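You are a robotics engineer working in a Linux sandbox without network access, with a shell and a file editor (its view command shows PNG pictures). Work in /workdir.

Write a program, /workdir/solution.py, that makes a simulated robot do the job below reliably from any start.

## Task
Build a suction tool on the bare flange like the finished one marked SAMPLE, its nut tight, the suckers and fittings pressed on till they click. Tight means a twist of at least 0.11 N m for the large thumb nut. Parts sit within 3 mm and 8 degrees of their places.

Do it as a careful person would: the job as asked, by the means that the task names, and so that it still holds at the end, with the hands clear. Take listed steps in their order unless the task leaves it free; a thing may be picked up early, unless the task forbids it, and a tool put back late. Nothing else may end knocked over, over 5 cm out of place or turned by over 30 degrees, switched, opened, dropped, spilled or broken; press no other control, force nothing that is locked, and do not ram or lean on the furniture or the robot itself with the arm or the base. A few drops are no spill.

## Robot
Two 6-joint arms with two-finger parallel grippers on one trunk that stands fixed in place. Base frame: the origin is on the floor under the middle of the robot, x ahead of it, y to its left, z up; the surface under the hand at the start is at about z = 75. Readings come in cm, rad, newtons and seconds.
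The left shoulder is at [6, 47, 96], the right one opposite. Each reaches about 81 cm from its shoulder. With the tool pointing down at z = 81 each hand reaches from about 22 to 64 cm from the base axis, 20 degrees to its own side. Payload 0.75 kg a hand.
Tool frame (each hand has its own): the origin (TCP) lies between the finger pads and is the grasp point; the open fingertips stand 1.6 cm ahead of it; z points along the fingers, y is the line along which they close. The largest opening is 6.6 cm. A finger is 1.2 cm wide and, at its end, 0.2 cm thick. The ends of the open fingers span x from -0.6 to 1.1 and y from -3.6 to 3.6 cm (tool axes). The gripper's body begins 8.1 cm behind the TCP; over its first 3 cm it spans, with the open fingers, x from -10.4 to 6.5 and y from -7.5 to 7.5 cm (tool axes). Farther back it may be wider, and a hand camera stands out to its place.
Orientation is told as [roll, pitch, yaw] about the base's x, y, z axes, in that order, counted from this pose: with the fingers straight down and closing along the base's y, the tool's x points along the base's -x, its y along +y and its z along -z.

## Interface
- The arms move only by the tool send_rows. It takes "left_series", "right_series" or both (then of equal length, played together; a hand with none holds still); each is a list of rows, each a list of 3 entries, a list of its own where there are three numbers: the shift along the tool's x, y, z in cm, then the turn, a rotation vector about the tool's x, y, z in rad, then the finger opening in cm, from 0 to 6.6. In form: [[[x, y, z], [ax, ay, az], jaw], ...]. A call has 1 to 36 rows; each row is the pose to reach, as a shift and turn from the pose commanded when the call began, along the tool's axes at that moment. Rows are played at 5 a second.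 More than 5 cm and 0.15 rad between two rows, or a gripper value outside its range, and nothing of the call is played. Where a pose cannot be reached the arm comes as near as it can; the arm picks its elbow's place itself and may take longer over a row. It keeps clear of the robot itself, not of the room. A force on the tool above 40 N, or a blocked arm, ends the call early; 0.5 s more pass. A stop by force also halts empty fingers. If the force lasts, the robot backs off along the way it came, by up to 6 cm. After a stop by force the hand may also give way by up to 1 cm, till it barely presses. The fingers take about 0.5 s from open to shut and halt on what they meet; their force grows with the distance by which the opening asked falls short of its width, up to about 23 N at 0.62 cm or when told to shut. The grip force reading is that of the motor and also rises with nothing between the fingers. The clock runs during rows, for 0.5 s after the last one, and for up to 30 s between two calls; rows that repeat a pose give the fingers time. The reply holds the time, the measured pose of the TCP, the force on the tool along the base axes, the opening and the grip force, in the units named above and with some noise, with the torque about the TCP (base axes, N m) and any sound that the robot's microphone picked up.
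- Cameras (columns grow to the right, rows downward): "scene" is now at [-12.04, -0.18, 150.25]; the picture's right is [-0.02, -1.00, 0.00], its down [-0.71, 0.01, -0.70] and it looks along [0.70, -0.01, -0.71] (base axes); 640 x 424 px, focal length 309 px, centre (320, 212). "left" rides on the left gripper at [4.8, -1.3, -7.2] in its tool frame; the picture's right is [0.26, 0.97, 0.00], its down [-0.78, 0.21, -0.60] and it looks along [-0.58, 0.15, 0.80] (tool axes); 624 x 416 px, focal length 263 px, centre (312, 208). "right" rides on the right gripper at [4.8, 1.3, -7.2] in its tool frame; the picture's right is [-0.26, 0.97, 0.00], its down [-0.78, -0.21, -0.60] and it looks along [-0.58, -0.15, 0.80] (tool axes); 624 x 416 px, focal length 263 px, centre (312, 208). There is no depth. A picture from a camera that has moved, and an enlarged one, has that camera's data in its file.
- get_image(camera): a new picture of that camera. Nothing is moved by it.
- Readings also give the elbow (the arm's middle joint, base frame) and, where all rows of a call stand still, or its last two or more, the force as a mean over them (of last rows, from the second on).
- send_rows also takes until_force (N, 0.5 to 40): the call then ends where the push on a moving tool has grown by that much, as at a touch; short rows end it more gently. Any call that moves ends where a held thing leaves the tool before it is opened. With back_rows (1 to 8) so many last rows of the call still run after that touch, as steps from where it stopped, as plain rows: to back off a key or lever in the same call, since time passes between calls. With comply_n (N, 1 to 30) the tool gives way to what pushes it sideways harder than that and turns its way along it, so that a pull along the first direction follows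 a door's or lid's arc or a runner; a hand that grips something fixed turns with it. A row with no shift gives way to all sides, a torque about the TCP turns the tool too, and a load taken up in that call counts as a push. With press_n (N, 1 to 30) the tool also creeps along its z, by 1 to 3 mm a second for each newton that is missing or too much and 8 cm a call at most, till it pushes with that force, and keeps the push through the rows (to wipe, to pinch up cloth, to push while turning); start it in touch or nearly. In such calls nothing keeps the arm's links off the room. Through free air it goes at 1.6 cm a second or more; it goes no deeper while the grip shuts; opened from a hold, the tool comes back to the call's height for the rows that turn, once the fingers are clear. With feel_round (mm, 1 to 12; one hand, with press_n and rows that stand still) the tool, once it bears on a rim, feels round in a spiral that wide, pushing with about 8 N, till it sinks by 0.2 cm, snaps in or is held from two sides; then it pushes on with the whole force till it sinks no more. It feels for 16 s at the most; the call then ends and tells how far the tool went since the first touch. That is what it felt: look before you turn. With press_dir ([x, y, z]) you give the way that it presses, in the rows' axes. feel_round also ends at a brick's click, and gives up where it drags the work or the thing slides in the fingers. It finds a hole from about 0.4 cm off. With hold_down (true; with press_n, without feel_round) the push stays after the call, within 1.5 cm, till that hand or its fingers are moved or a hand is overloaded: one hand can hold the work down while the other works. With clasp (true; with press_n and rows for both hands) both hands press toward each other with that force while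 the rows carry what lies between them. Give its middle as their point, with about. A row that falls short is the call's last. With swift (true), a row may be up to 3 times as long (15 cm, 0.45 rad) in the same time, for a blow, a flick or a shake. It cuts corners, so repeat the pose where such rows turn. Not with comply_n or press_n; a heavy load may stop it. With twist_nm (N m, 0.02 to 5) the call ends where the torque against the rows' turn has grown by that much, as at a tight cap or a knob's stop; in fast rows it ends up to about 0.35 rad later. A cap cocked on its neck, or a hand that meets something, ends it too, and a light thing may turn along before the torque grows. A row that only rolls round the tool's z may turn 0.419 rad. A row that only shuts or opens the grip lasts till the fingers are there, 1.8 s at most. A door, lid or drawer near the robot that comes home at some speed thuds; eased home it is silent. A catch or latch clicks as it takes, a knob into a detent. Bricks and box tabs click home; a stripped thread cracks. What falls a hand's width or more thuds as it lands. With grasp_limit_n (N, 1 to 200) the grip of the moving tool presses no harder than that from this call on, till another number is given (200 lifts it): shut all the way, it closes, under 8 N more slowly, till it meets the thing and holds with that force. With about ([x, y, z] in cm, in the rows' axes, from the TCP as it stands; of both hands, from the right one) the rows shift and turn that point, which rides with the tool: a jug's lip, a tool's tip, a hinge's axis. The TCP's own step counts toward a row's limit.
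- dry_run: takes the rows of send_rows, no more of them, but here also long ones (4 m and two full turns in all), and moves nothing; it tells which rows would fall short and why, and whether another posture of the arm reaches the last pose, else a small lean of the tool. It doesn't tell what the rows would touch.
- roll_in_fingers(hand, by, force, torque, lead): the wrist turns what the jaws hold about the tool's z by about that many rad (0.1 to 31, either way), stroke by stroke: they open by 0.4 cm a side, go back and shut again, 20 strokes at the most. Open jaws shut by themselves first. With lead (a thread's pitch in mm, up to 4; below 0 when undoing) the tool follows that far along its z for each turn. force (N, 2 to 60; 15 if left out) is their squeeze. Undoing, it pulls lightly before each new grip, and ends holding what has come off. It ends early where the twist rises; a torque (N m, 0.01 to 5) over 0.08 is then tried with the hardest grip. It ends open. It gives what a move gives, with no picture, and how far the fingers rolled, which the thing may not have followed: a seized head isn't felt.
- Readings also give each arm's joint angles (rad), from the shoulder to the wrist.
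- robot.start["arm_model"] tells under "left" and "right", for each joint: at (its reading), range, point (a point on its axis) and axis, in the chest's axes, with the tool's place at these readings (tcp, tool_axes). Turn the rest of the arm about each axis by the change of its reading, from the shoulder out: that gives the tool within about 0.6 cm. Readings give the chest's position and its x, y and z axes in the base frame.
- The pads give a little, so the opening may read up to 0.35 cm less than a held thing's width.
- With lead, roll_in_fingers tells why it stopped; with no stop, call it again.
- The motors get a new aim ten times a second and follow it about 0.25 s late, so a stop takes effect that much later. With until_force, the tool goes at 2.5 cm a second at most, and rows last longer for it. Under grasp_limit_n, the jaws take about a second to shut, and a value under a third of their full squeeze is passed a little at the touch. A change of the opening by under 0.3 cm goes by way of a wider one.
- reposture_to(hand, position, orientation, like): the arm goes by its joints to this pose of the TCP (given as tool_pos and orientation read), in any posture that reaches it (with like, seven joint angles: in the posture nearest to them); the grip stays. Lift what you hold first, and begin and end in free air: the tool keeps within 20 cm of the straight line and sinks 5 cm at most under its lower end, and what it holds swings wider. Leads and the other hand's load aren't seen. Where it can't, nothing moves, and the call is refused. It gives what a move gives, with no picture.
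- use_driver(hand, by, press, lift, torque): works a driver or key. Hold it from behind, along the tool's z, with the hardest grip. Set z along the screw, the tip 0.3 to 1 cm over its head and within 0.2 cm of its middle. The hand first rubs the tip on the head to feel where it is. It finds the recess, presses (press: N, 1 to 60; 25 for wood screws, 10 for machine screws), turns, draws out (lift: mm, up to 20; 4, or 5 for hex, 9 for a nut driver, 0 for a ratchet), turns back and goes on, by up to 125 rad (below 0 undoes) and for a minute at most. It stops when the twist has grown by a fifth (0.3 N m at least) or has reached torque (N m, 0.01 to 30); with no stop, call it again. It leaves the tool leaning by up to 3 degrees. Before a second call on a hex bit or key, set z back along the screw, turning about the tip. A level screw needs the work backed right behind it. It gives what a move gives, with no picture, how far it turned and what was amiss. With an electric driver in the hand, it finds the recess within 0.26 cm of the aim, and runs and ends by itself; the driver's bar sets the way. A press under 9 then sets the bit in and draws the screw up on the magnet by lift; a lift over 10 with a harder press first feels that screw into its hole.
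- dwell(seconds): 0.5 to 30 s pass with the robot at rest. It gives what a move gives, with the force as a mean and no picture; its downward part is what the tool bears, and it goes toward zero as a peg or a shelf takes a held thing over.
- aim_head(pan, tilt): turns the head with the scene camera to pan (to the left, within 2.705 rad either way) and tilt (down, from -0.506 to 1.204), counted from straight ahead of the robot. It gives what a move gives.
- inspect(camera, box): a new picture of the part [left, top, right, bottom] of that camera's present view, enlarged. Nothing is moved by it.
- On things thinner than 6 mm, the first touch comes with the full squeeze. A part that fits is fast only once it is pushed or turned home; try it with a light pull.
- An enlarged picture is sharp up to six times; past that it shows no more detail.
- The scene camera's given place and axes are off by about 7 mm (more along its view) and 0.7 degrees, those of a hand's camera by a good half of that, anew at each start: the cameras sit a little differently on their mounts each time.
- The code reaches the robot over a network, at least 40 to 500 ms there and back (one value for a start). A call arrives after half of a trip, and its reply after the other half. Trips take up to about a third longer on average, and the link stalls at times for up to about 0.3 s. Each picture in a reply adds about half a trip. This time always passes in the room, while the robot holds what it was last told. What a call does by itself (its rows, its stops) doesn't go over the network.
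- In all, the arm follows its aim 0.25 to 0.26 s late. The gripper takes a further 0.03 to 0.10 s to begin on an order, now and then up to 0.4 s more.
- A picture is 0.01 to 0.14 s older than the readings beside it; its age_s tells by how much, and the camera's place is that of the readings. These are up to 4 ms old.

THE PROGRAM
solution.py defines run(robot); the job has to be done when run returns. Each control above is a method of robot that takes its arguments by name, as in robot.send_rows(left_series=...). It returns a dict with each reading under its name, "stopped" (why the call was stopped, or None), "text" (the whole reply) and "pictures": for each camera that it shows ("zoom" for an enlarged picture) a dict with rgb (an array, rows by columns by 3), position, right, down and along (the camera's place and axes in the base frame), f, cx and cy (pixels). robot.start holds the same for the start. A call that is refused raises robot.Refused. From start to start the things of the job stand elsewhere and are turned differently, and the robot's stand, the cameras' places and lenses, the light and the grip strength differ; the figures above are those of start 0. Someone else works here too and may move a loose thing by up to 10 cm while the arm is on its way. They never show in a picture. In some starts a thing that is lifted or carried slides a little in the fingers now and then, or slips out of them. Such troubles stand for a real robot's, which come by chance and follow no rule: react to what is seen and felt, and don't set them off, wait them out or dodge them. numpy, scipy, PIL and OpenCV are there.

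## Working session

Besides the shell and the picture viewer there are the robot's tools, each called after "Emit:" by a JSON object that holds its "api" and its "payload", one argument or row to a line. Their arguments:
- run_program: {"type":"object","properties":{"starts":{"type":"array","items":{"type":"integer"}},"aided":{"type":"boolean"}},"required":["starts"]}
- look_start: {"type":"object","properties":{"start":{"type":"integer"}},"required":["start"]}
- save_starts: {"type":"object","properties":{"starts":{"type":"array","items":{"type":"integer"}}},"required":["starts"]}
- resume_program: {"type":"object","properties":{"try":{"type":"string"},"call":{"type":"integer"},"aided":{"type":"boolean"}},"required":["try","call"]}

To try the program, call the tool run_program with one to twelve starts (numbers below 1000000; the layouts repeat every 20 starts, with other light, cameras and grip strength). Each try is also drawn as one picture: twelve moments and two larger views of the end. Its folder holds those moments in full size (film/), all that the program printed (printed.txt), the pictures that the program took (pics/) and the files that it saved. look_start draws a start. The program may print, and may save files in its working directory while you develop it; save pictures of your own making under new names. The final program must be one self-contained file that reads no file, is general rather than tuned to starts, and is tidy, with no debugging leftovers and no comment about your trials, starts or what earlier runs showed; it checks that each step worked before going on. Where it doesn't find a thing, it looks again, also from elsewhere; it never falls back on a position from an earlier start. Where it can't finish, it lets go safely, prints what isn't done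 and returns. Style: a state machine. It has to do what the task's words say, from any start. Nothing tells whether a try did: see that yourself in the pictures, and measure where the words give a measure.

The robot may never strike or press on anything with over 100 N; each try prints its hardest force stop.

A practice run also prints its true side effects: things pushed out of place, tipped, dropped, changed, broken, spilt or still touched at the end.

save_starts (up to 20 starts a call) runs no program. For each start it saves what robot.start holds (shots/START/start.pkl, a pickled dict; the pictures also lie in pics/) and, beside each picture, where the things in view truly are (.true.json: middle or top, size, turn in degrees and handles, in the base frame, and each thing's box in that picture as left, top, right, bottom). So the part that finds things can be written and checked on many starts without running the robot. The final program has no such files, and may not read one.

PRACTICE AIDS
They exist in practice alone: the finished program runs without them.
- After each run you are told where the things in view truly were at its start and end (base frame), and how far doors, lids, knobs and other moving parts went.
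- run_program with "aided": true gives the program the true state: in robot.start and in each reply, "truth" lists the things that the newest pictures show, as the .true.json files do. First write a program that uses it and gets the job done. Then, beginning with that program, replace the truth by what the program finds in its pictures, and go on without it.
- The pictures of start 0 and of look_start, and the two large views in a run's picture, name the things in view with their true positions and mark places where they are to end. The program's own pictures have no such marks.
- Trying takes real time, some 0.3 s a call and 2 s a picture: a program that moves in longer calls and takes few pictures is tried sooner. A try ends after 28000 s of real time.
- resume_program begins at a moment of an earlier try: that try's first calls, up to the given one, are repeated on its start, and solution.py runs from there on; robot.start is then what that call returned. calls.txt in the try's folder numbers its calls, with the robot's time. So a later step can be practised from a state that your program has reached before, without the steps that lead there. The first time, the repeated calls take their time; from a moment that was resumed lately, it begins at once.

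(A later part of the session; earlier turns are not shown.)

```bash
cd /workdir && cat src/c_* src/d_*
```

```text
# ---------------------------------------------------------------- measuring in pictures

class Picture:
    """A picture with its camera's pose, and the (shape, pose) pairs that block its view."""

    DIRECTIONS = 8

    def __init__(self, shot, frame=None, blockers=()):
        self.rgb = np.ascontiguousarray(shot["rgb"], np.uint8)
        self.size = np.array(self.rgb.shape[1::-1])
        self.focal = shot["f"]
        self.centre = np.array([shot["cx"], shot["cy"]]) - 0.5
        self.frame = self.given_frame(shot) if frame is None else frame
        self.blockers = list(blockers)

    @staticmethod
    def given_frame(shot):
        axes = np.array([shot["right"], shot["down"], shot["along"]]).T
        return pose(shot["position"], Rotation.from_matrix(axes).as_matrix())

    @property
    def eye(self):
        return self.frame[:3, 3]

    @property
    def lens(self):
        return np.array([[self.focal, 0, self.centre[0]], [0, self.focal, self.centre[1]], [0, 0, 1]])

    def project(self, points):
        local = (np.asarray(points) - self.eye) @ self.frame[:3, :3]
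        return self.centre + self.focal * local[..., :2] / np.maximum(local[..., 2:], 0.01)

    def at_height(self, pixels, z):
        """Where the rays through these pixels meet the level z."""
        flat = (np.asarray(pixels, float) - self.centre) / self.focal
        rays = np.concatenate([flat, np.ones_like(flat[..., :1])], -1) @ self.frame[:3, :3].T
        return self.eye + rays * (z - self.eye[2]) / np.minimum(rays[..., 2:], -1e-3)

    def shows(self, pixels, border=3):
        return ((pixels > border) & (pixels < self.size - 1 - border)).all(-1)

    def blocked(self, points):
        hidden = np.zeros(len(points), bool)
        for shape, frame in self.blockers:
            back = inv(frame)
            hidden |= shape.hides(apply(back, self.eye), apply(back, points), 0.08)
        return hidden

    @cached_property
    def tones(self):
        """Brightness and two colour differences, on a scale that evens out the light."""
        root = np.sqrt(cv2.GaussianBlur(self.rgb.astype(np.float32), (0, 0), 0.9) + 8)
        return cv2.transform(root, np.float32([[0.4, 0.4, 0.4], [1, -1, 0], [0.5, 0.5, -1]]))

    @cached_property
    def gradient(self):
        """The direction and the strength of the change of colour at each pixel."""
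        smooth = cv2.GaussianBlur(self.tones, (0, 0), 0.8)
        dx, dy = cv2.Sobel(smooth, -1, 1, 0) / 8, cv2.Sobel(smooth, -1, 0, 1) / 8
        xx, xy, yy = (np.einsum("ijk,ijk->ij", one, other) for one, other in ((dx, dx), (dx, dy), (dy, dy)))
        return 0.5 * np.arctan2(2 * xy, xx - yy), np.sqrt(xx + yy)

    @cached_property
    def edge_distances(self):
        """For each direction, every pixel's distance from the nearest edge that faces that way."""
        angle, strength = self.gradient
        strength = strength * (100 / max(0.045, 2.2 * np.median(strength)))
        edges = cv2.Canny(np.int16(strength * np.cos(angle)), np.int16(strength * np.sin(angle)),
                          100, 200, L2gradient=True) > 0
        maps = np.full((self.DIRECTIONS, self.size[1] + 2, self.size[0] + 2), 999, np.float32)
        for index in range(self.DIRECTIONS):
            facing = np.cos(2 * (angle - index * np.pi / self.DIRECTIONS)) > 0.75
            maps[index, 1:-1, 1:-1] = cv2.distanceTransform(np.uint8(~(edges & facing)), cv2.DIST_L2, 3).clip(max=999)
        return maps

    def edge_distance(self, pixels, normals):
        direction = np.rint(np.arctan2(normals[..., 1], normals[..., 0]) * self.DIRECTIONS / np.pi)
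        at = np.clip(np.rint(pixels) + 1, 0, self.size + 1).astype(int)
        return self.edge_distances[direction.astype(int) % self.DIRECTIONS, at[..., 1], at[..., 0]]

    def trace(self, points, tangents):
        """The pixels of edge points and the edges' normals there."""
        pixels = self.project(points)
        along = unit(self.project(points + 0.01 * tangents) - pixels)
        return pixels, along[..., ::-1] * [1, -1]

    def visible_edges(self, shape, frame):
        """The edge points and tangents in view, in the shape's own frame."""
        eye = apply(inv(frame), self.eye)
        points, tangents = shape.edges(eye)
        placed = apply(frame, points)
        seen = self.shows(self.project(placed)) & ~shape.hides(eye, points) & ~self.blocked(placed)
        return points[seen], tangents[seen]

    def edge_offsets(self, pixels, normals, reach):
        """How far along each normal the likeliest edge lies, and how much it can be trusted."""
        offsets = np.arange(-reach - 1.5, reach + 1.6, 0.5)
        across = pixels[:, None] + offsets[:, None] * normals[:, None]
        along = (normals[:, ::-1] * [1, -1])[:, None]
        profile = sum(cv2.remap(self.tones, np.float32(across + side * along), None, cv2.INTER_LINEAR,
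                                borderMode=cv2.BORDER_REPLICATE) for side in range(-2, 3)) / 5
        slope = norm(profile[:, 2:] - profile[:, :-2])
        before, here, after, offsets = slope[:, :-2], slope[:, 1:-1], slope[:, 2:], offsets[2:-2]
        trust = np.where((here >= before) & (here > after), np.clip((here - 0.06) / 0.25, 0, 1), 0)
        best = np.arange(len(pixels)), (trust * np.exp(-(offsets / reach) ** 2 * 1.4)).argmax(1)
        fine = (before - after)[best] / (4 * (before - 2 * here + after)[best] - 1e-9)
        return offsets[best[1]] + fine.clip(-0.5, 0.5), trust[best]


@dataclass
class Fit:
    frame: np.ndarray
    matched: float  # how many of the shape's edge points lie on edges of the pictures
    seen: int       # how many are in view

    @property
    def share(self):
        return self.matched / max(self.seen, 30)


def moved(frame, pivot, six):
    return pivot @ motion(six) @ inv(pivot) @ frame


def rough_fits(picture, shape, frame, pivot, spread, count):
    """A few distinct offsets from the frame at which the shape's edges lie near the picture's."""
    points, tangents = picture.visible_edges(shape, frame)
    if len(points) < 12:
        return []
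    chance = np.random.default_rng(0)
    chosen = chance.permutation(len(points))[:110]
    local = inv(pivot) @ frame
    points, tangents = apply(local, points[chosen]), tangents[chosen] @ local[:3, :3].T

    def traced(offsets):
        turns = (pivot[:3, :3] @ Rotation.from_rotvec(offsets[:, 3:]).as_matrix()).transpose(0, 2, 1)
        return picture.trace(points @ turns + apply(pivot, offsets[:, :3])[:, None], tangents @ turns)

    pixels = traced(np.vstack([np.zeros(6), np.diag(spread) * 0.01]))[0]
    rates = (pixels[1:] - pixels[0]).reshape(6, -1) / 0.01
    metric = rates @ rates.T / len(points)
    blur = max(2.5, 0.3 * np.sqrt(np.linalg.eigvalsh(metric)[-1]))
    trials = np.vstack([np.zeros(6), chance.normal(size=(1200, 6)) * 1.2])
    while True:
        nearness = 1 / (1 + (picture.edge_distance(*traced(trials * spread)) / blur) ** 2)
        ranked = trials[np.argsort(0.003 * (trials ** 2).sum(1) - nearness.mean(1))]
        leaders = []
        while len(ranked) and len(leaders) < 10:
            leaders.append(ranked[0])
            apart = ranked - ranked[0]
            ranked = ranked[((apart @ metric) * apart).sum(1) > (1.2 * blur) ** 2]
        if blur <= 2.5:
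            return [leader * spread for leader in leaders[:count]]
        scatter = np.linalg.cholesky(np.linalg.inv(metric / (0.7 * blur) ** 2 + 2 * np.eye(6)))
        parents = np.array(leaders)[(chance.random(500) ** 2 * len(leaders)).astype(int)]
        trials = np.vstack([leaders, parents + chance.normal(size=(500, 6)) @ scatter.T])
        blur *= 0.65


def fine_fit(pictures, shape, frame, pivot, spread, six):
    """Draws the shape onto the nearest edges, starting at the offset six."""
    for index, reach in enumerate((7, 5, 4, 3, 2, 2)):
        current = moved(frame, pivot, six)
        if index % 3 == 0:
            samples = [(picture, *picture.visible_edges(shape, current)) for picture in pictures]
            samples = [sample for sample in samples if len(sample[1])]
            if not samples:
                return Fit(current, 0, 0)
        nudged = [moved(frame, pivot, six + 1e-4 * axis) for axis in np.eye(6)]
        rows = []
        for picture, points, tangents in samples:
            pixels, normals = picture.trace(apply(current, points), tangents @ current[:3, :3].T)
            rates = [((picture.project(apply(other, points)) - pixels) * normals).sum(1) / 1e-4 for other in nudged]
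            rows.append(np.column_stack([*rates, *picture.edge_offsets(pixels, normals, reach)]))
        rows = np.vstack(rows)
        rates, offsets, trust = rows[:, :6], rows[:, 6], rows[:, 7]
        prior, change = 3 / np.square(spread), np.zeros(6)
        for width in reach * np.array([0.9, 0.7, 0.55, 0.45]):
            weighted = rates.T * (trust / (1 + ((offsets - rates @ change) / width) ** 2) ** 2)
            change = np.linalg.solve(weighted @ rates + np.diag(prior), weighted @ offsets - prior * six)
        six = six + change
    current = moved(frame, pivot, six)
    near = np.concatenate([
        picture.edge_distance(*picture.trace(apply(current, points), tangents @ current[:3, :3].T)) < 2.5
        for picture, points, tangents in samples])
    matched = (near / (1 + ((offsets - rates @ change) / 1.5) ** 2)).sum()
    return Fit(current, matched - 0.3 * np.square(six / spread).sum(), len(near))


def fit(pictures, shape, frame, spread, pivot=None, starts=3):
    """Finds the shape near a frame that is known to within spread (shifts, turns) about pivot."""
    spread = np.array(spread, float)
    if pivot is None:
        pivot = pose(frame[:3, 3])
    offsets = [np.zeros(6)] + (rough_fits(pictures[0], shape, frame, pivot, spread, starts) if starts else [])
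    return max((fine_fit(pictures, shape, frame, pivot, spread, six) for six in offsets), key=lambda f: f.share)


# ---------------------------------------------------------------- finding things on the bench

NEAR, FAR, SIDE = 12.0, 76.0, 52.0  # the part of the bench that is searched and mapped
CELL = 0.2


def disc(radius):
    return cv2.getStructuringElement(cv2.MORPH_ELLIPSE, (2 * round(radius) + 1,) * 2)


def top_view(pictures, cell):
    """Pictures taken from one place, joined as if the camera looked straight down at the bench."""
    eye, size = pictures[0].eye, (round(2 * SIDE / cell), round((FAR - NEAR) / cell))
    total = np.zeros((size[1], size[0], 4), np.float32)
    view = Picture({"rgb": total[..., :3], "f": (eye[2] - BENCH) / cell, "cx": (SIDE - eye[1]) / cell,
                    "cy": (FAR - eye[0]) / cell}, pose(eye, [[0, -1, 0], [-1, 0, 0], [0, 0, -1]]),
                   pictures[0].blockers + [(ROBOT_DECK, pose())])
    for picture in pictures:
        weight = np.outer(np.hanning(picture.size[1]), np.hanning(picture.size[0]))[..., None]
        back = picture.lens @ picture.frame[:3, :3].T @ view.frame[:3, :3] @ np.linalg.inv(view.lens)
        total += cv2.warpPerspective(np.float32(np.dstack([picture.rgb * weight, weight])), back, size,
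                                     flags=cv2.INTER_LINEAR | cv2.WARP_INVERSE_MAP)
    view.rgb = np.uint8(total[..., :3] / np.maximum(total[..., 3:], 1e-9) + 0.4)
    return view


class Survey:
    """One look over the bench. Colours suggest where a thing may be, its edges decide."""

    def __init__(self, pictures):
        self.view, self.map = top_view(pictures, 0.08), top_view(pictures, CELL)
        self.known = cv2.dilate(np.uint8(self.map.rgb.max(2) == 0), disc(2))
        for shape, frame in self.view.blockers:
            self.known |= self.silhouette(shape, frame, 0.3)
        small = cv2.resize(self.view.rgb, tuple(self.map.size), interpolation=cv2.INTER_AREA)
        tones = cv2.transform(np.log(cv2.GaussianBlur(np.float32(small), (0, 0), 0.5) + 6),
                              np.float32([[1 / 3, 1 / 3, 1 / 3], [1, -1, 0], [0, 1, -1]]))
        wood = np.median(tones[tones[..., 0] > np.percentile(tones[..., 0], 98) - 0.5], 0)
        for _ in range(2):
            like = np.float32((abs(tones - wood) < [0.7, 0.07, 0.1]).all(2))[..., None]
            near = cv2.blur(cv2.blur(np.dstack([(tones - wood) * like, like]), (41, 41)), (41, 41))
            wood = wood + near[..., :3] / (near[..., 3:] + 0.02)
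        light, red, yellow = np.moveaxis(tones - wood, 2, 0)
        warm = red + yellow
        self.wooden = ((warm > -0.12) | (small[..., 0] > 250)) & (warm < 0.7) & (light > -1.6)
        self.bare, self.dim = self.wooden & (warm < 0.22) & (light > -1.1), light < -0.3
        self.colours = {
            "blue": ramp(warm, -0.5, -0.9),
            "red": ramp(red, 0.4, 0.8) * ramp(yellow, 0.5, 0.3),
            "orange": ramp(red, 0.28, 0.4) * ramp(yellow, 0.1, 0.25) * ramp(red, 1.2, 1.0),
            "brass": ramp(yellow, 0.2, 0.42) * ramp(red, 0.45, 0.35),
            "yellow": ramp(yellow, 0.55, 0.8),
            "grey": ramp(warm, -0.07, -0.16) * ramp(warm, -0.7, -0.5) * ramp(light, -1.5, -1.1),
            "black": ramp(light, -0.9, -1.4),
        }

    def silhouette(self, shape, frame, margin=0.0):
        mask = np.zeros_like(self.known)
        for corners in shape.solids:
            pixels = np.rint(self.map.project(apply(frame, corners)).clip(-9999, 9999))
            cv2.fillConvexPoly(mask, cv2.convexHull(np.int32(pixels)), 1)
        return cv2.dilate(mask, disc(margin / CELL))

    def note(self, shape, frame):
        """Takes a known thing out of the further search."""
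        self.known |= self.silhouette(shape, frame, 0.4)
        self.view.blockers.append((shape, frame))

    def patches(self, colour, face, count, least):
        """The places and yaws where a face of this colour and size stands out from its surroundings."""
        shade = self.colours[colour] * (1 - self.known)
        reach = int((np.hypot(*face[:2]) + 1.5) / CELL)
        x, y = np.mgrid[reach:-reach - 1:-1, reach:-reach - 1:-1] * CELL
        yaws = [0.0] if face[0] == face[1] else np.arange(24) * np.pi / 24
        scores = []
        for yaw in yaws:
            out = np.maximum(abs(x * np.cos(yaw) + y * np.sin(yaw)) - face[0],
                             abs(y * np.cos(yaw) - x * np.sin(yaw)) - face[1])
            inside, ring = out < 0.01, (out > 0.5) & (out < 1.2)
            apart = ramp(cv2.filter2D(np.float32(self.bare), -1, np.float32(ring / ring.sum())), 0.15, 0.7)
            scores.append(apart * cv2.filter2D(shade, -1, np.float32(inside / inside.sum() - ring / ring.sum())))
        best = np.max(scores, 0)
        for _ in range(count):
            _, score, _, pixel = cv2.minMaxLoc(best)
            if score < least:
                return
            yield self.map.at_height(pixel, BENCH + face[2]), yaws[np.argmax([s[pixel[::-1]] for s in scores])]
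            cv2.circle(best, pixel, int(1.6 * face[0] / CELL), 0, -1)

    def match(self, shape, frames, shift, turn):
        spread = [shift, shift, 0.02, 0.002, 0.002, turn]
        return max((fit([self.view], shape, frame, spread, starts=2) for frame in frames), key=lambda f: f.share)

    def find_sample(self):
        for label, yaw in self.patches("yellow", (5.5, 1.2, SAMPLE_LABEL[2]), 2, 0.25):
            frame = on_bench(label, yaw - np.pi) @ pose(SAMPLE_LABEL * [-1, -1, 0])
            found = self.match(SAMPLE, [frame], 0.6, 0.08)
            if found.share > 0.3 and found.matched > 150:
                self.note(SAMPLE, found.frame)
                return found.frame
        return None

    def find_flange(self, kind, shape):
        """The flange, which with the parts on it has this shape."""
        for place, yaw in self.patches(kind.colour, kind.face, 4, 0.2):
            found = self.match(shape, [on_bench(place, yaw + quarter * np.pi / 2) for quarter in range(4)], 0.7, 0.1)
            found = self.match(shape, [found.frame, found.frame @ pose(axes=rot(np.pi * UP))], 0.1, 0.02)
            if found.share > 0.4:
                self.note(shape, found.frame)
                return Thing(kind, shape, found.frame)
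        return None

    def find_parts(self, kind, wanted):
        """Up to so many loose parts of a kind, standing or lying."""
        finds = []
        for place, yaw in self.patches(kind.colour, kind.face, wanted + 3, 0.2):
            options = []
            for rest in ((0, 0, 0), *kind.rests):
                lying = abs(np.sin(norm(rest))) > 0.1
                ways = 1 if not lying else 8 if kind.round else 2
                frames = [kind.resting(place, yaw + way * 2 * np.pi / ways, rest) for way in range(ways)]
                marks = [apply(frame, kind.face[2] * UP) for frame in frames]
                frames = [shifted(frame, self.map.at_height(self.map.project(place), mark[2]) - mark)
                          for frame, mark in zip(frames, marks)]
                found = self.match(kind.shape, frames, 0.3, 0.06 if not kind.round else 0.25 if lying else 1e-4)
                options.append((self.likeness(kind, found) - 0.05 * any(rest), found.frame))
                if options[-1][0] > 0.65:
                    break
            score, frame = max(options, key=lambda option: option[0])
            if score > 0.4 and all(norm(frame[:3, 3] - other[:3, 3]) > 1.2 for _, other in finds):
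                finds.append((score, frame))
            if sum(score > 0.55 for score, _ in finds) == wanted:
                break
        things = [Thing(kind, kind.shape, frame) for _, frame in sorted(finds, key=lambda find: -find[0])[:wanted]]
        for thing in things:
            self.note(kind.shape, thing.frame)
        return things

    def likeness(self, kind, found):
        """The share of matching edges, less where the colour is missing or no bare bench lies around."""
        inside = self.silhouette(kind.shape, found.frame)
        ring = cv2.dilate(inside, disc(6)) > (cv2.dilate(inside, disc(2)) | self.known)
        if not inside.any() or not ring.any():
            return 0.0
        shade = (self.colours[kind.colour] * (1 - self.known))[inside > 0].mean()
        return found.share * ramp(self.bare[ring].mean(), 0.1, 0.35) * ramp(shade, 0.02, 0.1)

    def clutter(self):
        """How high unknown things may stand on each cell of the map; cells off the bench count as taken."""
        def filled(mask, gap):
            closed = cv2.morphologyEx(np.uint8(mask) & (1 - self.known), cv2.MORPH_CLOSE, disc(gap))
            return cv2.morphologyEx(closed & (1 - self.known), cv2.MORPH_OPEN, disc(3))

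        outlines = cv2.findContours(filled(self.bare, 0), cv2.RETR_EXTERNAL, cv2.CHAIN_APPROX_SIMPLE)[0]
        bench = cv2.fillConvexPoly(0 * self.known, cv2.convexHull(max(outlines, key=cv2.contourArea)), 1)
        sharp = cv2.resize(cv2.dilate(self.view.gradient[1], disc(1)), tuple(self.map.size)) > 0.13
        tops, sides = filled(~self.wooden, 1) & bench, filled(~self.bare | self.dim | sharp, 9) & bench
        cells = self.map.at_height(np.stack(np.meshgrid(*map(np.arange, self.map.size)), -1), BENCH)
        column, heights = sides.copy(), 1.2 * np.float32(filled(~self.bare, 3) | 1 - bench)
        for height in range(2, 14):
            pixels = np.float32(self.map.project(cells + height * UP))
            column &= cv2.remap(sides, pixels, None, cv2.INTER_NEAREST)
            heights[column & cv2.remap(tops, pixels, None, cv2.INTER_NEAREST) > 0] = height
        heights[cells[..., 0] < ROBOT_DECK.corners[:, 0].max()] = 11
        return heights
```

```bash
cd /workdir && cat src/e_* src/f_*
```

```text
# ---------------------------------------------------------------- the arms

OPEN = 6.6
PICK_SPARE, RELEASE_SPARE = 1.8, 1.1  # how much wider than a part the fingers open


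class Setback(Exception):
    """Something did not go as planned."""


def zoom_box(whole, points, margin):
    """The part of a camera's whole view, in its proportions, that holds these points."""
    pixels = whole.project(points)
    scale = whole.focal / norm(points - whole.eye).mean()
    low, high = (pixels.min(0) - margin * scale).clip(0, whole.size), (pixels.max(0) + margin * scale).clip(0, whole.size)
    half = whole.size / 2 * np.clip(((high - low) / whole.size).max(), max(1 / 6, scale / 45), 0.98)
    middle = np.clip((low + high) / 2, half, whole.size - half)
    return np.rint(np.r_[middle - half, middle + half]).astype(int).tolist()


class Hand:
    """One arm: its true pose from the readings, and moves that allow for its soft joints."""

    FRICTION = np.array([3.7, 13, 0, 7.5, 0.8, 1.6, 4.9]) / 1000         # how far a moving joint trails
    GIVE = 1 / np.array([43, 200, np.inf, 227, 35, 37, 10]) / 100        # rad per N cm
    WRIST = 20.0                                                         # from the wrist's centre to the TCP
    SETTLE = 0.1                                                         # how far it sinks on after a move down
    ROLL = 2.8                                                           # how far the tool rolls either way
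    LENGTH, REACH = 60.6, 59.2                                           # shoulder to wrist: straight, and as used

    def __init__(self, robot, side):
        start = robot.start
        self.robot, self.side = robot, side
        self.model = start["arm_model"][side]
        self.tool = pose(self.model["tcp"], Rotation.from_matrix(np.array(self.model["tool_axes"]).T).as_matrix())
        self.chest = pose(start["chest position"], np.array(start["chest axes"]).T)
        self.calibrated = False
        self.zero = np.zeros(7)    # what the joints' readings lack
        self.origin = np.zeros(3)  # the shift from the arm's own frame to that of the head camera
        self.sense = np.zeros(7)   # the way that each joint moved last
        self.bias = np.zeros(7)    # how far each joint trails beyond what is known
        self.load = 0.0
        self.jaw = OPEN
        self.heard = ""
        self.read(start)
        self.given_mount = inv(self.reading) @ Picture.given_frame(start["pictures"][side])
        self.mount = self.given_mount
        self.restart_command()

    # kinematics

    def forward(self, joints):
        """The tool pose and the Jacobian at these joint angles."""
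        frame, axes, points = self.chest, [], []
        for axis, point, turn in zip(unit(np.array(self.model["axis"])), self.model["point"],
                                     joints - self.model["at"]):
            axes.append(frame[:3, :3] @ axis)
            points.append(apply(frame, point))
            turned = rot(axis * turn)
            frame = frame @ pose(point - turned @ point, turned)
        frame = frame @ self.tool
        return frame, np.hstack([np.cross(axes, frame[:3, 3] - points), axes]).T

    def solve(self, goal, near=None):
        """The joint angles for a tool pose, near the given or the present ones."""
        joints = np.array(self.joints if near is None else near)
        joints[6] += spin(inv(self.forward(joints)[0]) @ goal)
        weights = np.array([1, 1, 1, 20, 20, 20])
        for _ in range(40):
            frame, jacobian = self.forward(joints)
            miss = weights * np.r_[goal[:3, 3] - frame[:3, 3], rotvec(goal[:3, :3] @ frame[:3, :3].T)]
            if norm(miss) < 1e-3:
                break
            jacobian = weights[:, None] * jacobian
            change = np.linalg.solve(jacobian.T @ jacobian + 0.3 * np.eye(7), jacobian.T @ miss)
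            joints += change * min(1, 0.4 / abs(change).max())
            joints[3] = max(joints[3], 0.25)
        return np.r_[joints[:6], wrap(joints[6])]

    def correction(self, joints, zero):
        """Takes a pose as it is read to the true one, given the joints' zero errors."""
        return self.forward(joints + zero)[0] @ inv(self.forward(joints)[0])

    def shift_origin(self, by):
        self.origin = self.origin + by
        self.chest, self.reading, self.command = (shifted(f, by) for f in (self.chest, self.reading, self.command))

    @property
    def frame(self):
        return self.correction(self.joints, self.zero) @ self.reading

    @property
    def shoulder(self):
        return apply(self.chest, self.model["point"][1])

    @property
    def rolled(self):
        return self.joints[6] * np.sign(self.tool[:3, 2] @ self.model["axis"][6])

    def toward(self, point):
        return bearing(point - self.shoulder)

    def strain(self, tools):
        """How awkward these tool poses are for the arm; infinite where it cannot take them."""
        fingers, closing = tools[..., :3, 2], tools[..., :3, 1]
        out = tools[..., :3, 3] - self.WRIST * fingers - self.shoulder
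        stretch, out = norm(out), unit(out)
        bend = np.arccos(np.clip(stretch / self.LENGTH, 0, 1))
        forearm = out * np.cos(bend)[..., None] - unit(UP - out * out[..., 2:]) * np.sin(bend)[..., None]
        hinge = unit(np.cross(forearm, fingers))
        swing, flex, roll, lean = (np.arccos((one * other).sum(-1).clip(-1, 1)) for one, other in (
            (unit(np.cross(UP, out)), hinge), (forearm, fingers), (hinge, closing), (-UP, fingers)))
        possible = ((stretch < self.REACH - 0.4) & (np.arcsin(out[..., 2]) + bend > 0.22) & (swing < 1.3)
                    & (flex > 0.35) & (flex < 2.05) & (roll < self.ROLL) & (lean < 0.9))
        return np.where(possible, 1.5 * ramp(stretch, 55, 59) ** 2 + (lean / 0.45) ** 2 + (roll / 4) ** 2, np.inf)

    def within_reach(self, goal):
        """The goal, leaning about the fingertips as far as the arm's length asks."""
        tip = apply(goal, FINGERTIP)
        for lean in np.arange(0, 0.9, 0.01):
            leaning = tool_at(tip, rot(-lean * level(self.toward(tip) + np.pi / 2)) @ goal[:3, :3])
            if norm(apply(leaning, -self.WRIST * UP) - self.shoulder) < self.REACH:
                return leaning
        raise Setback("a pose lies out of reach")

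    # readings and pictures

    def read(self, reply):
        turn = Rotation.from_euler("xyz", reply[f"{self.side}_orientation"]).as_matrix()
        self.reading = pose(reply[f"{self.side}_tool_pos"] + self.origin, turn @ tool_axes(0))
        self.joints = np.array(reply[f"{self.side}_joint angles"], float)
        self.opening = reply[f"{self.side}_gripper_width"]
        self.push = reply[f"{self.side}_force"][2]
        self.twist = reply[f"{self.side}_wrist_torque"][2]
        self.heard += str(reply.get("heard") or "")

    def look(self, points=None, margin=0.5):
        """A picture from the hand's camera, enlarged about the given points."""
        if points is None:
            reply = self.robot.get_image(camera=self.side)
        else:
            whole = Picture(self.robot.start["pictures"][self.side], self.frame @ self.mount)
            reply = self.robot.inspect(camera=self.side, box=zoom_box(whole, points, margin))
        shot = reply["pictures"][self.side if points is None else "zoom"]
        self.heard += str(reply.get("heard") or "")
        self.reading = shifted(Picture.given_frame(shot), self.origin) @ inv(self.given_mount)
        frame = self.frame
        return Picture(shot, frame @ self.mount, [(finger_shape(round(self.opening, 2)), frame)])

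    # moves

    def lead(self, joints, push=0.0):
        """How far the command has to lie ahead of these joints to bear the arm's weight and to push down."""
        lever = -self.forward(joints)[1][2]
        upper, fore = lever[1] - lever[3], lever[3] - lever[5]
        sag = np.r_[0, 0.71 * upper + 0.17 * fore, 0, 0.32 * fore, 0.37 * lever[4:]] / 1000
        return self.bias - sag + self.FRICTION * self.sense + self.GIVE * lever * (push - self.load)

    def restart_command(self):
        """Takes the commanded pose from the readings, after the robot has changed it by itself."""
        joints = self.solve(self.reading)
        self.sense, self.bias = np.zeros(7), np.zeros(7)
        self.command = self.forward(joints + self.lead(joints, self.push + self.load))[0]

    def play(self, commands, jaws=None, **options):
        """Sends commanded poses as rows. True if they were all played in full."""
        jaws = [self.jaw] * len(commands) if jaws is None else jaws
        for first in range(0, len(commands), 36):
            rows = []
            for command, jaw in zip(commands[first:first + 36], jaws[first:]):
                change = inv(self.command) @ command
                rows.append([change[:3, 3].tolist(), rotvec(change[:3, :3]).tolist(), float(np.clip(jaw, 0, OPEN))])
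            reply = self.robot.send_rows(**{f"{self.side}_series": rows}, **options)
            self.command, self.jaw = command, jaw
            self.read(reply)
            if reply["stopped"] or "out of reach" in reply["text"]:
                self.restart_command()
                if reply["stopped"]:
                    raise Setback(reply["stopped"])
                return False
        return True

    def follow(self, goals, push=None, rest=1, **options):
        """Leads the tool through true poses: in free air, or in touch and bearing down with this push."""
        joints, commands = self.solve(self.reading), [self.command]
        for goal in goals:
            before, joints = joints, self.solve(goal, joints) - self.zero
            self.sense = np.clip(self.sense + (joints - before) / 0.004, -1, 1)
            commands += between(commands[-1], self.forward(joints + self.lead(joints, push or 0))[0], 4.9, 0.148)
        if self.play(commands[1:] + commands[-1:] * rest, **options) and push is None:
            self.note_bias()

    def note_bias(self):
        joints = self.solve(self.reading)
        self.bias = self.bias + 0.3 * wrap(self.solve(self.command) - joints - self.lead(joints))

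    def path(self, start, goal, stride):
        """Poses on the straight way to the goal, with the wrist turning the way that it can."""
        first, last = self.solve(start), self.solve(goal)
        turns = [self.forward(first + share * (last - first))[0][:3, :3] for share in np.linspace(0, 1, 7)]
        turn = 6 * max(norm(rotvec(one.T @ other)) for one, other in zip(turns, turns[1:]))
        here, there = apply(start, FINGERTIP), apply(goal, FINGERTIP)
        count = int(max(norm(there - here) / stride, turn / 0.135)) + 1
        return [self.within_reach(tool_at(here + share * (there - here),
                                          self.forward(first + share * (last - first))[0][:3, :3]))
                for share in np.arange(1, count + 1) / count]

    def move(self, *corners, stride=3.0, **options):
        goals = [self.frame]
        for corner in corners:
            goals += goals[-1:] + self.path(goals[-1], self.within_reach(corner), stride)
        self.follow(goals[2:], **options)

    def rise(self, by, stride=1.0, push=None):
        self.move(shifted(self.frame, by * UP), stride=stride, push=push)

    def relax(self, push=0.0):
        """Takes the strain out of the arm where it stands, but for this push."""
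        joints = self.solve(self.reading)
        self.sense = np.zeros(7)
        self.play(between(self.command, self.forward(joints + self.lead(joints, push))[0], 0.8, 0.1))

    def swung(self, point, by, turn=0.0):
        """The command that shifts a point riding with the tool sideways by the wrist, which has little friction."""
        joints = self.solve(self.command)
        frame, jacobian = self.forward(self.joints + self.zero)
        sweep = jacobian[:3, 4:] + np.cross(jacobian[3:, 4:].T, point - frame[:3, 3]).T
        change = np.linalg.solve(np.vstack([sweep[:2], jacobian[5, 4:]]), [by[0], by[1], turn])
        joints[4:] += change / max(1, abs(change).max() / 0.07)
        return self.forward(joints)[0]

    def line_up(self, point, goal, tolerance):
        """Nudges the tool till, seen from above, it stands to this point as it would at the goal."""
        for _ in range(3):
            off = self.frame @ inv(goal)
            here, turn = apply(off, point), -spin(off)
            if norm((point - here)[:2]) < tolerance and abs(turn) < 0.02:
                return
            if self.play([self.swung(here, 0.75 * (point - here), turn)] * 2):
                self.note_bias()

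    def wiggle(self, point, target, radius, turn):
        """Leads a point round a small circle twice while drawing it toward the target, and rocks the tool by turn."""
        pull = (2.5 * (target - point)).clip(-0.4, 0.4)
        self.play([self.swung(point, pull + radius * level(angle), turn * np.sin(1.5 * angle))
                   for angle in np.arange(16) * np.pi / 4] + [self.command])

    def roll_to(self, angle):
        """Rolls the tool about its z to this angle from the middle of the wrist's range, easing off at the end."""
        by = angle - self.rolled
        turns = np.linspace(0, by, int(abs(by) / 0.41) + 2)[1:]
        turns = np.r_[turns[:-1], by - np.array([0.3, 0.06, 0]) * turns[0]]
        self.play([self.command @ pose(axes=rot(turn * UP)) for turn in turns])

    def mean_twist(self):
        twists = []
        for _ in range(3):
            self.play([self.command])
            twists.append(self.twist)
        return np.mean(twists)

    def wrist_friction(self):
        """The twist that is read when the empty hand rolls on."""
        twists = []
        for angle in 0.1 * np.arange(4) - self.ROLL:
            self.roll_to(angle)
            twists.append(self.mean_twist())
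        return np.mean(twists[1:])

    def set_jaw(self, *openings):
        self.play([self.command] * len(openings), openings)

    def holds(self, kind):
        return max(kind.width - 0.9, 0.3) < self.opening < kind.width + 0.4

    def grip(self, kind):
        self.set_jaw(*(kind.width + np.array([0.8, 0.4, 0.0, -0.4])), 0, 0)
        if not self.holds(kind):
            raise Setback(f"the fingers have missed the {kind.name}")
        self.load, self.heard = kind.weight, ""

    def let_go(self, opening):
        self.load = 0.0
        self.relax()
        self.set_jaw(*np.linspace(self.opening, opening, 3), opening)


def calibrate_camera(hand):
    """Finds where the camera sits on the hand, from the fingers in its picture."""
    picture, fingers, edges = hand.look(), finger_shape(hand.opening), Shape()
    picture.blockers, edges.points, edges.tangents = [], fingers.points, fingers.tangents
    found = fit([picture], edges, hand.frame, [0.4] * 3 + [0.003] * 3, hand.frame)
    return found.share, inv(found.frame) @ picture.frame


def calibrate_joints(hand, sightings, flange):
    """The joints' zero errors, the camera's remaining offset and the flange's pose that explain the sightings."""
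    def unpack(values):
        return np.insert(values[:6], 2, 0), motion(values[6:12]), on_bench(values[12:14], values[14])

    def misses(values):
        zero, offset, frame = unpack(values)
        out = [values[:12] / ([0.017, 0.012, 0.012, 0.04, 0.04, 0.05] + [0.04] * 3 + [0.003] * 3)]
        for joints, reading, seen in sightings:
            miss = inv(frame) @ hand.correction(joints, zero) @ reading @ offset @ hand.mount @ seen
            out += [miss[:3, 3] / 0.05, rotvec(miss[:3, :3]) / 0.003]
        return np.concatenate(out)

    best = least_squares(misses, np.r_[np.zeros(12), flange[:2, 3], bearing(flange[:3, 0])])
    if abs(best.fun).max() > 6:
        raise Setback("the views of the flange disagree")
    return unpack(best.x)


# ---------------------------------------------------------------- planning

class Relief:
    """How high things stand over each cell of the bench, grown sideways by several margins."""

    MARGINS = (0.0, 0.2, 0.4, 0.8, 1.6)

    def __init__(self, bodies=(), heights=None):
        if heights is None:
            heights = np.zeros((round((FAR - NEAR) / CELL), round(2 * SIDE / CELL)), np.float32)
        solids = [apply(frame, corners) for shape, frame in bodies for corners in shape.solids]
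        for corners in sorted(solids, key=lambda corners: corners[:, 2].max()):
            cv2.fillConvexPoly(heights, cv2.convexHull(self.cells(corners)), corners[:, 2].max() - BENCH)
        self.layers = np.dstack([cv2.dilate(heights, disc(margin / CELL)) for margin in self.MARGINS])
        self.layers[self.layers == 0] = -np.inf

    @staticmethod
    def cells(points):
        return np.int32(([SIDE, FAR] - points[..., 1::-1]) / CELL)

    def overlap(self, points):
        """For each set of points and each margin, how far the points would have to rise to be clear."""
        cells = self.cells(points).clip(0, np.array(self.layers.shape[1::-1]) - 1)
        return (self.layers[cells[..., 1], cells[..., 0]] - np.float32(points[..., 2:] - BENCH)).max(-2)

    def crowding(self, points, costs, steep=0.0):
        """For each set of points, the cost of the narrowest margin that it breaks; more beside something steep."""
        overlap = self.overlap(points)
        return np.where(overlap > -0.5 * np.array(self.MARGINS), costs * (1 + steep * (overlap > 1)), 0).max(-1)


class Bench:
    """What is known about the things on the bench, and how far the tool is built."""

    SEARCH_ORDER = (BLACK_ARM, WHITE_ARM, COLLAR, SUCKER, HOSE_FITTING, SILENCER, NUT)
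    ROBOT = (ROBOT_DECK, pose([0.8, 0, 0.8]))  # with the distance that the arms keep from it

    def __init__(self):
        self.flange, self.sample, self.loose = None, None, []
        self.done, self.tight = [], False
        self.clutter = Relief()

    @property
    def next_steps(self):
        left = [step for step in STEPS if step not in self.done]
        return [step for step in left if step.kind is left[0].kind]

    @property
    def missing(self):
        """The kind of thing that is needed next but hasn't been found."""
        if self.flange is None:
            return FLANGE
        return next((step.kind for step in self.next_steps if not self.parts(step.kind)), None)

    def parts(self, kind):
        return [thing for thing in self.loose if thing.kind is kind]

    def bodies(self, without=None):
        things = [thing for thing in (self.flange, *self.loose) if thing not in (None, without)]
        return [(thing.shape, thing.frame) for thing in things] + [(SAMPLE, self.sample)] * (self.sample is not None)

    def relief(self, without=None):
        return Relief(self.bodies(without) + [self.ROBOT])

    def take_stock(self, survey):
        """Looks in the survey for whatever isn't known yet."""
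        for body in self.bodies():
            survey.note(*body)
        if self.sample is None:
            self.sample = survey.find_sample()
        if self.flange is None:
            self.flange = survey.find_flange(self.flange_kind, assembly(self.done, self.tight))
        for kind in self.SEARCH_ORDER:
            missing = sum(step.kind is kind and step not in self.done for step in STEPS) - len(self.parts(kind))
            if missing > 0:
                self.loose += survey.find_parts(kind, missing)

    @property
    def flange_kind(self):
        return FLANGE_WITH_NUT if self.tight else FLANGE

    def rebuild(self):
        self.flange.kind, self.flange.shape = self.flange_kind, assembly(self.done, self.tight)

    def free_spots(self, thing, work_place, count):
        """Poses with room for the thing and the fingers, far apart and as near to both arms as can be."""
        room = grid(*thing.shape.corners[:, :2].max(0) + ([1.6, 1.6] if thing.kind.round else [0.8, 1.8]), 1.5)
        spots = grid(13, 24, 1.0) + [39, 0, BENCH]
        relief = Relief(self.bodies(thing) + [(assembly(STEPS), work_place), self.ROBOT])
        for yaw in [0] if thing.kind.round else np.arange(8) * np.pi / 8:
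            points = spots[:, None] + room @ rot(-yaw * UP)
            costs = (relief.crowding(points, (np.inf, 4, 3, 2, 1)) + self.clutter.crowding(points, (30, 4, 3, 2, 1))
                     + 0.4 * norm(spots[:, :2] - [33, 0]))
            for _ in range(count):
                if np.isfinite(costs.min()):
                    spot = spots[costs.argmin()]
                    costs[norm(spots - spot) < 6] = np.inf
                    yield on_bench(spot, yaw)

    def work_place(self, hands, hemmed):
        """Where to build: upright under both hands, and away from parts that the flange now hems in.

        Gives the flange's pose there (None to leave it where it is) and the parts that are in the way.
        """
        here = levelled(self.flange.frame)
        frames = np.array([here] + [on_bench(spot, bearing(here[:3, 0]) + turn) for turn in (0, 0.4, -0.4)
                                    for spot in np.mgrid[28:49:1.0, -14:15:1.0].reshape(2, -1).T])
        moving = np.arange(len(frames)) > 0
        near, far = np.sort([norm(frames[:, :2, 3] - hand.shoulder[:2]) for hand in hands], 0)
        plate = apply_each(frames, grid(*PLATE[0], 1.8))
        costs = (100 * (near > np.where(moving, 56.0, 57.3)) + np.interp(far, [53, 58, 61, 72], [0, 1.5, 8, 14])
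                 + 7 * ramp(frames[:, 0, 3], 35, 25) ** 2
                 + moving * ((12 if self.done else 2.5) + 0.03 * norm(frames[:, :3, 3] - here[:3, 3])
                             + norm(frames[:, :3, 0] - here[:3, 0]) + self.clutter.crowding(plate, (30, 9, 6, 3, 1))))
        pins = np.array([(rot(drift * UP) @ step.seat[:3, 3])[:2] for step in STEPS if step.carrier for drift in (0, -0.3)])
        blocking = []
        for thing in self.loose:
            points = apply_each(np.linalg.inv(frames), apply(thing.frame, np.vstack(thing.shape.points)[::7]))[..., :2]
            gap = norm((abs(points) - PLATE[0]).clip(min=0)).min(1)
            blocks = moving & (gap < 1.3)
            if thing.kind in (NUT, SUCKER, WHITE_ARM):
                blocks |= norm(points[:, :, None] - pins).min((1, 2)) < np.where(moving, 3.2, 2.3)
            blocking.append(blocks)
            costs += np.where(blocks, 4, 0.4 * moving * ramp(gap, 2.5, 1.3)) + 60 * (thing in hemmed) * ramp(gap, 5, 3)
        best = costs.argmin()
        return frames[best] if best else None, [thing for thing, blocks in zip(self.loose, blocking) if blocks[best]]


@dataclass
class Transfer:
    """How a thing gets from one pose to another."""

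    cost: float
    thing: Thing
    hand: Hand
    grasp: np.ndarray   # the tool in the thing's frame
    start: np.ndarray
    end: np.ndarray
    step: Step = None   # the step that it does, unless it only puts the thing down


class Planner:
    """Chooses the hand and the grasp for one thing. A thing that is held keeps those of its transfer."""

    DETOUR = 6.0  # the cost of putting the thing down and picking it up again

    def __init__(self, bench, hands, thing, holding=None):
        self.bench, self.thing, self.kind = bench, thing, thing.kind
        self.hands = [holding.hand] if holding else hands
        self.grasps = holding.grasp[None] if holding else self.kind.grasps
        self.relief = bench.relief(thing)
        self.at_start = np.zeros((1, 1, 1)) if holding else self.costs(thing.frame, PICK_SPARE)

    def costs(self, frame, spare, facing=None):
        """What it costs to hold the thing at this frame, by hand, symmetry and grasp."""
        tools = frame @ self.kind.symmetries[:, None] @ self.grasps
        costs = np.array([hand.strain(tools) for hand in self.hands]) + (tools[..., 2, 1] / 0.15) ** 2
        costs[:, abs(tools[..., 2, 1]) > 0.4] = np.inf
        usable = np.isfinite(costs).any(0)
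        points = apply_each(tools[usable], gripper_points(self.kind.width + spare))
        lowest = points[..., 2].min(1, initial=np.inf) - apply(frame, self.thing.shape.corners)[:, 2].min()
        costs[:, usable] += (self.relief.crowding(points, (np.inf, 7, 3.5, 1.0, 0.2), steep=2)
                             + self.bench.clutter.crowding(points, (5, 3, 2, 1, 0.3)) + 20 * ramp(lowest, 0.15, -0.3))
        if facing is not None:
            off_middle = norm(apply_each(self.grasps, FINGERTIP[None])[:, 0, :2])
            costs += 0.1 * tools[..., :2, 0] @ (facing - frame[:3, 3])[:2] + 20 * ramp(off_middle, 0.7, 4)
        return costs

    def link(self, at_start, start, at_end, end, step=None):
        total = at_start.min(1) + at_end.min(1)
        hand, grasp = np.unravel_index(total.argmin(), total.shape)
        first, last = (self.kind.symmetries[costs[hand, :, grasp].argmin()] for costs in (at_start, at_end))
        return Transfer(total.min(), self.thing, self.hands[hand], self.grasps[grasp], start @ first, end @ last, step)

    def to_frame(self, frame):
        return self.link(self.at_start, self.thing.frame, self.costs(frame, RELEASE_SPARE), frame)

    def to_tip_back(self):
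        """A stroke of the shut fingers against the raised edge of a fallen cross arm, from the side of its pins."""
        middle, pins = levelled(self.thing.frame), level(bearing(self.thing.frame[:3, 2]))
        start, end = (shifted(middle, 1.2 * UP + aside * pins) for aside in (3.0, -1.2))
        return self.link(self.costs(start, -self.kind.width), start, self.costs(end, -self.kind.width), end)

    def to_seat(self, step, flange, start=None):
        seat = flange @ step.seat
        origin = (self.at_start, self.thing.frame) if start is None else (self.costs(start, PICK_SPARE), start)
        return self.link(*origin, self.costs(seat, RELEASE_SPARE, flange[:3, 3]), seat, step)

    def to_free_spot(self, hands, flange):
        """Puts the thing where it is out of the way and easy to take to its seat, standing if that can be."""
        step = next(step for step in STEPS if step.kind is self.kind and step not in self.bench.done)
        onward, options = Planner(self.bench, hands, self.thing), []
        for spot in self.bench.free_spots(self.thing, flange, 4):
            frames = [spot]
            if tilt(self.thing.frame) > 0.5:
                frames += [self.kind.resting(spot[:3, 3], yaw, rest) for yaw in np.arange(6) * np.pi / 3
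                           for rest in self.kind.rests if rest is not ON_HEAD]
            for frame in frames:
                options.append(self.to_frame(frame))
                options[-1].cost += self.DETOUR + min(onward.to_seat(step, flange, frame).cost, 30 + 10 * tilt(frame))
        if not options:
            raise Setback(f"there is no room for the {self.kind.name}")
        return min(options, key=lambda transfer: transfer.cost)
```

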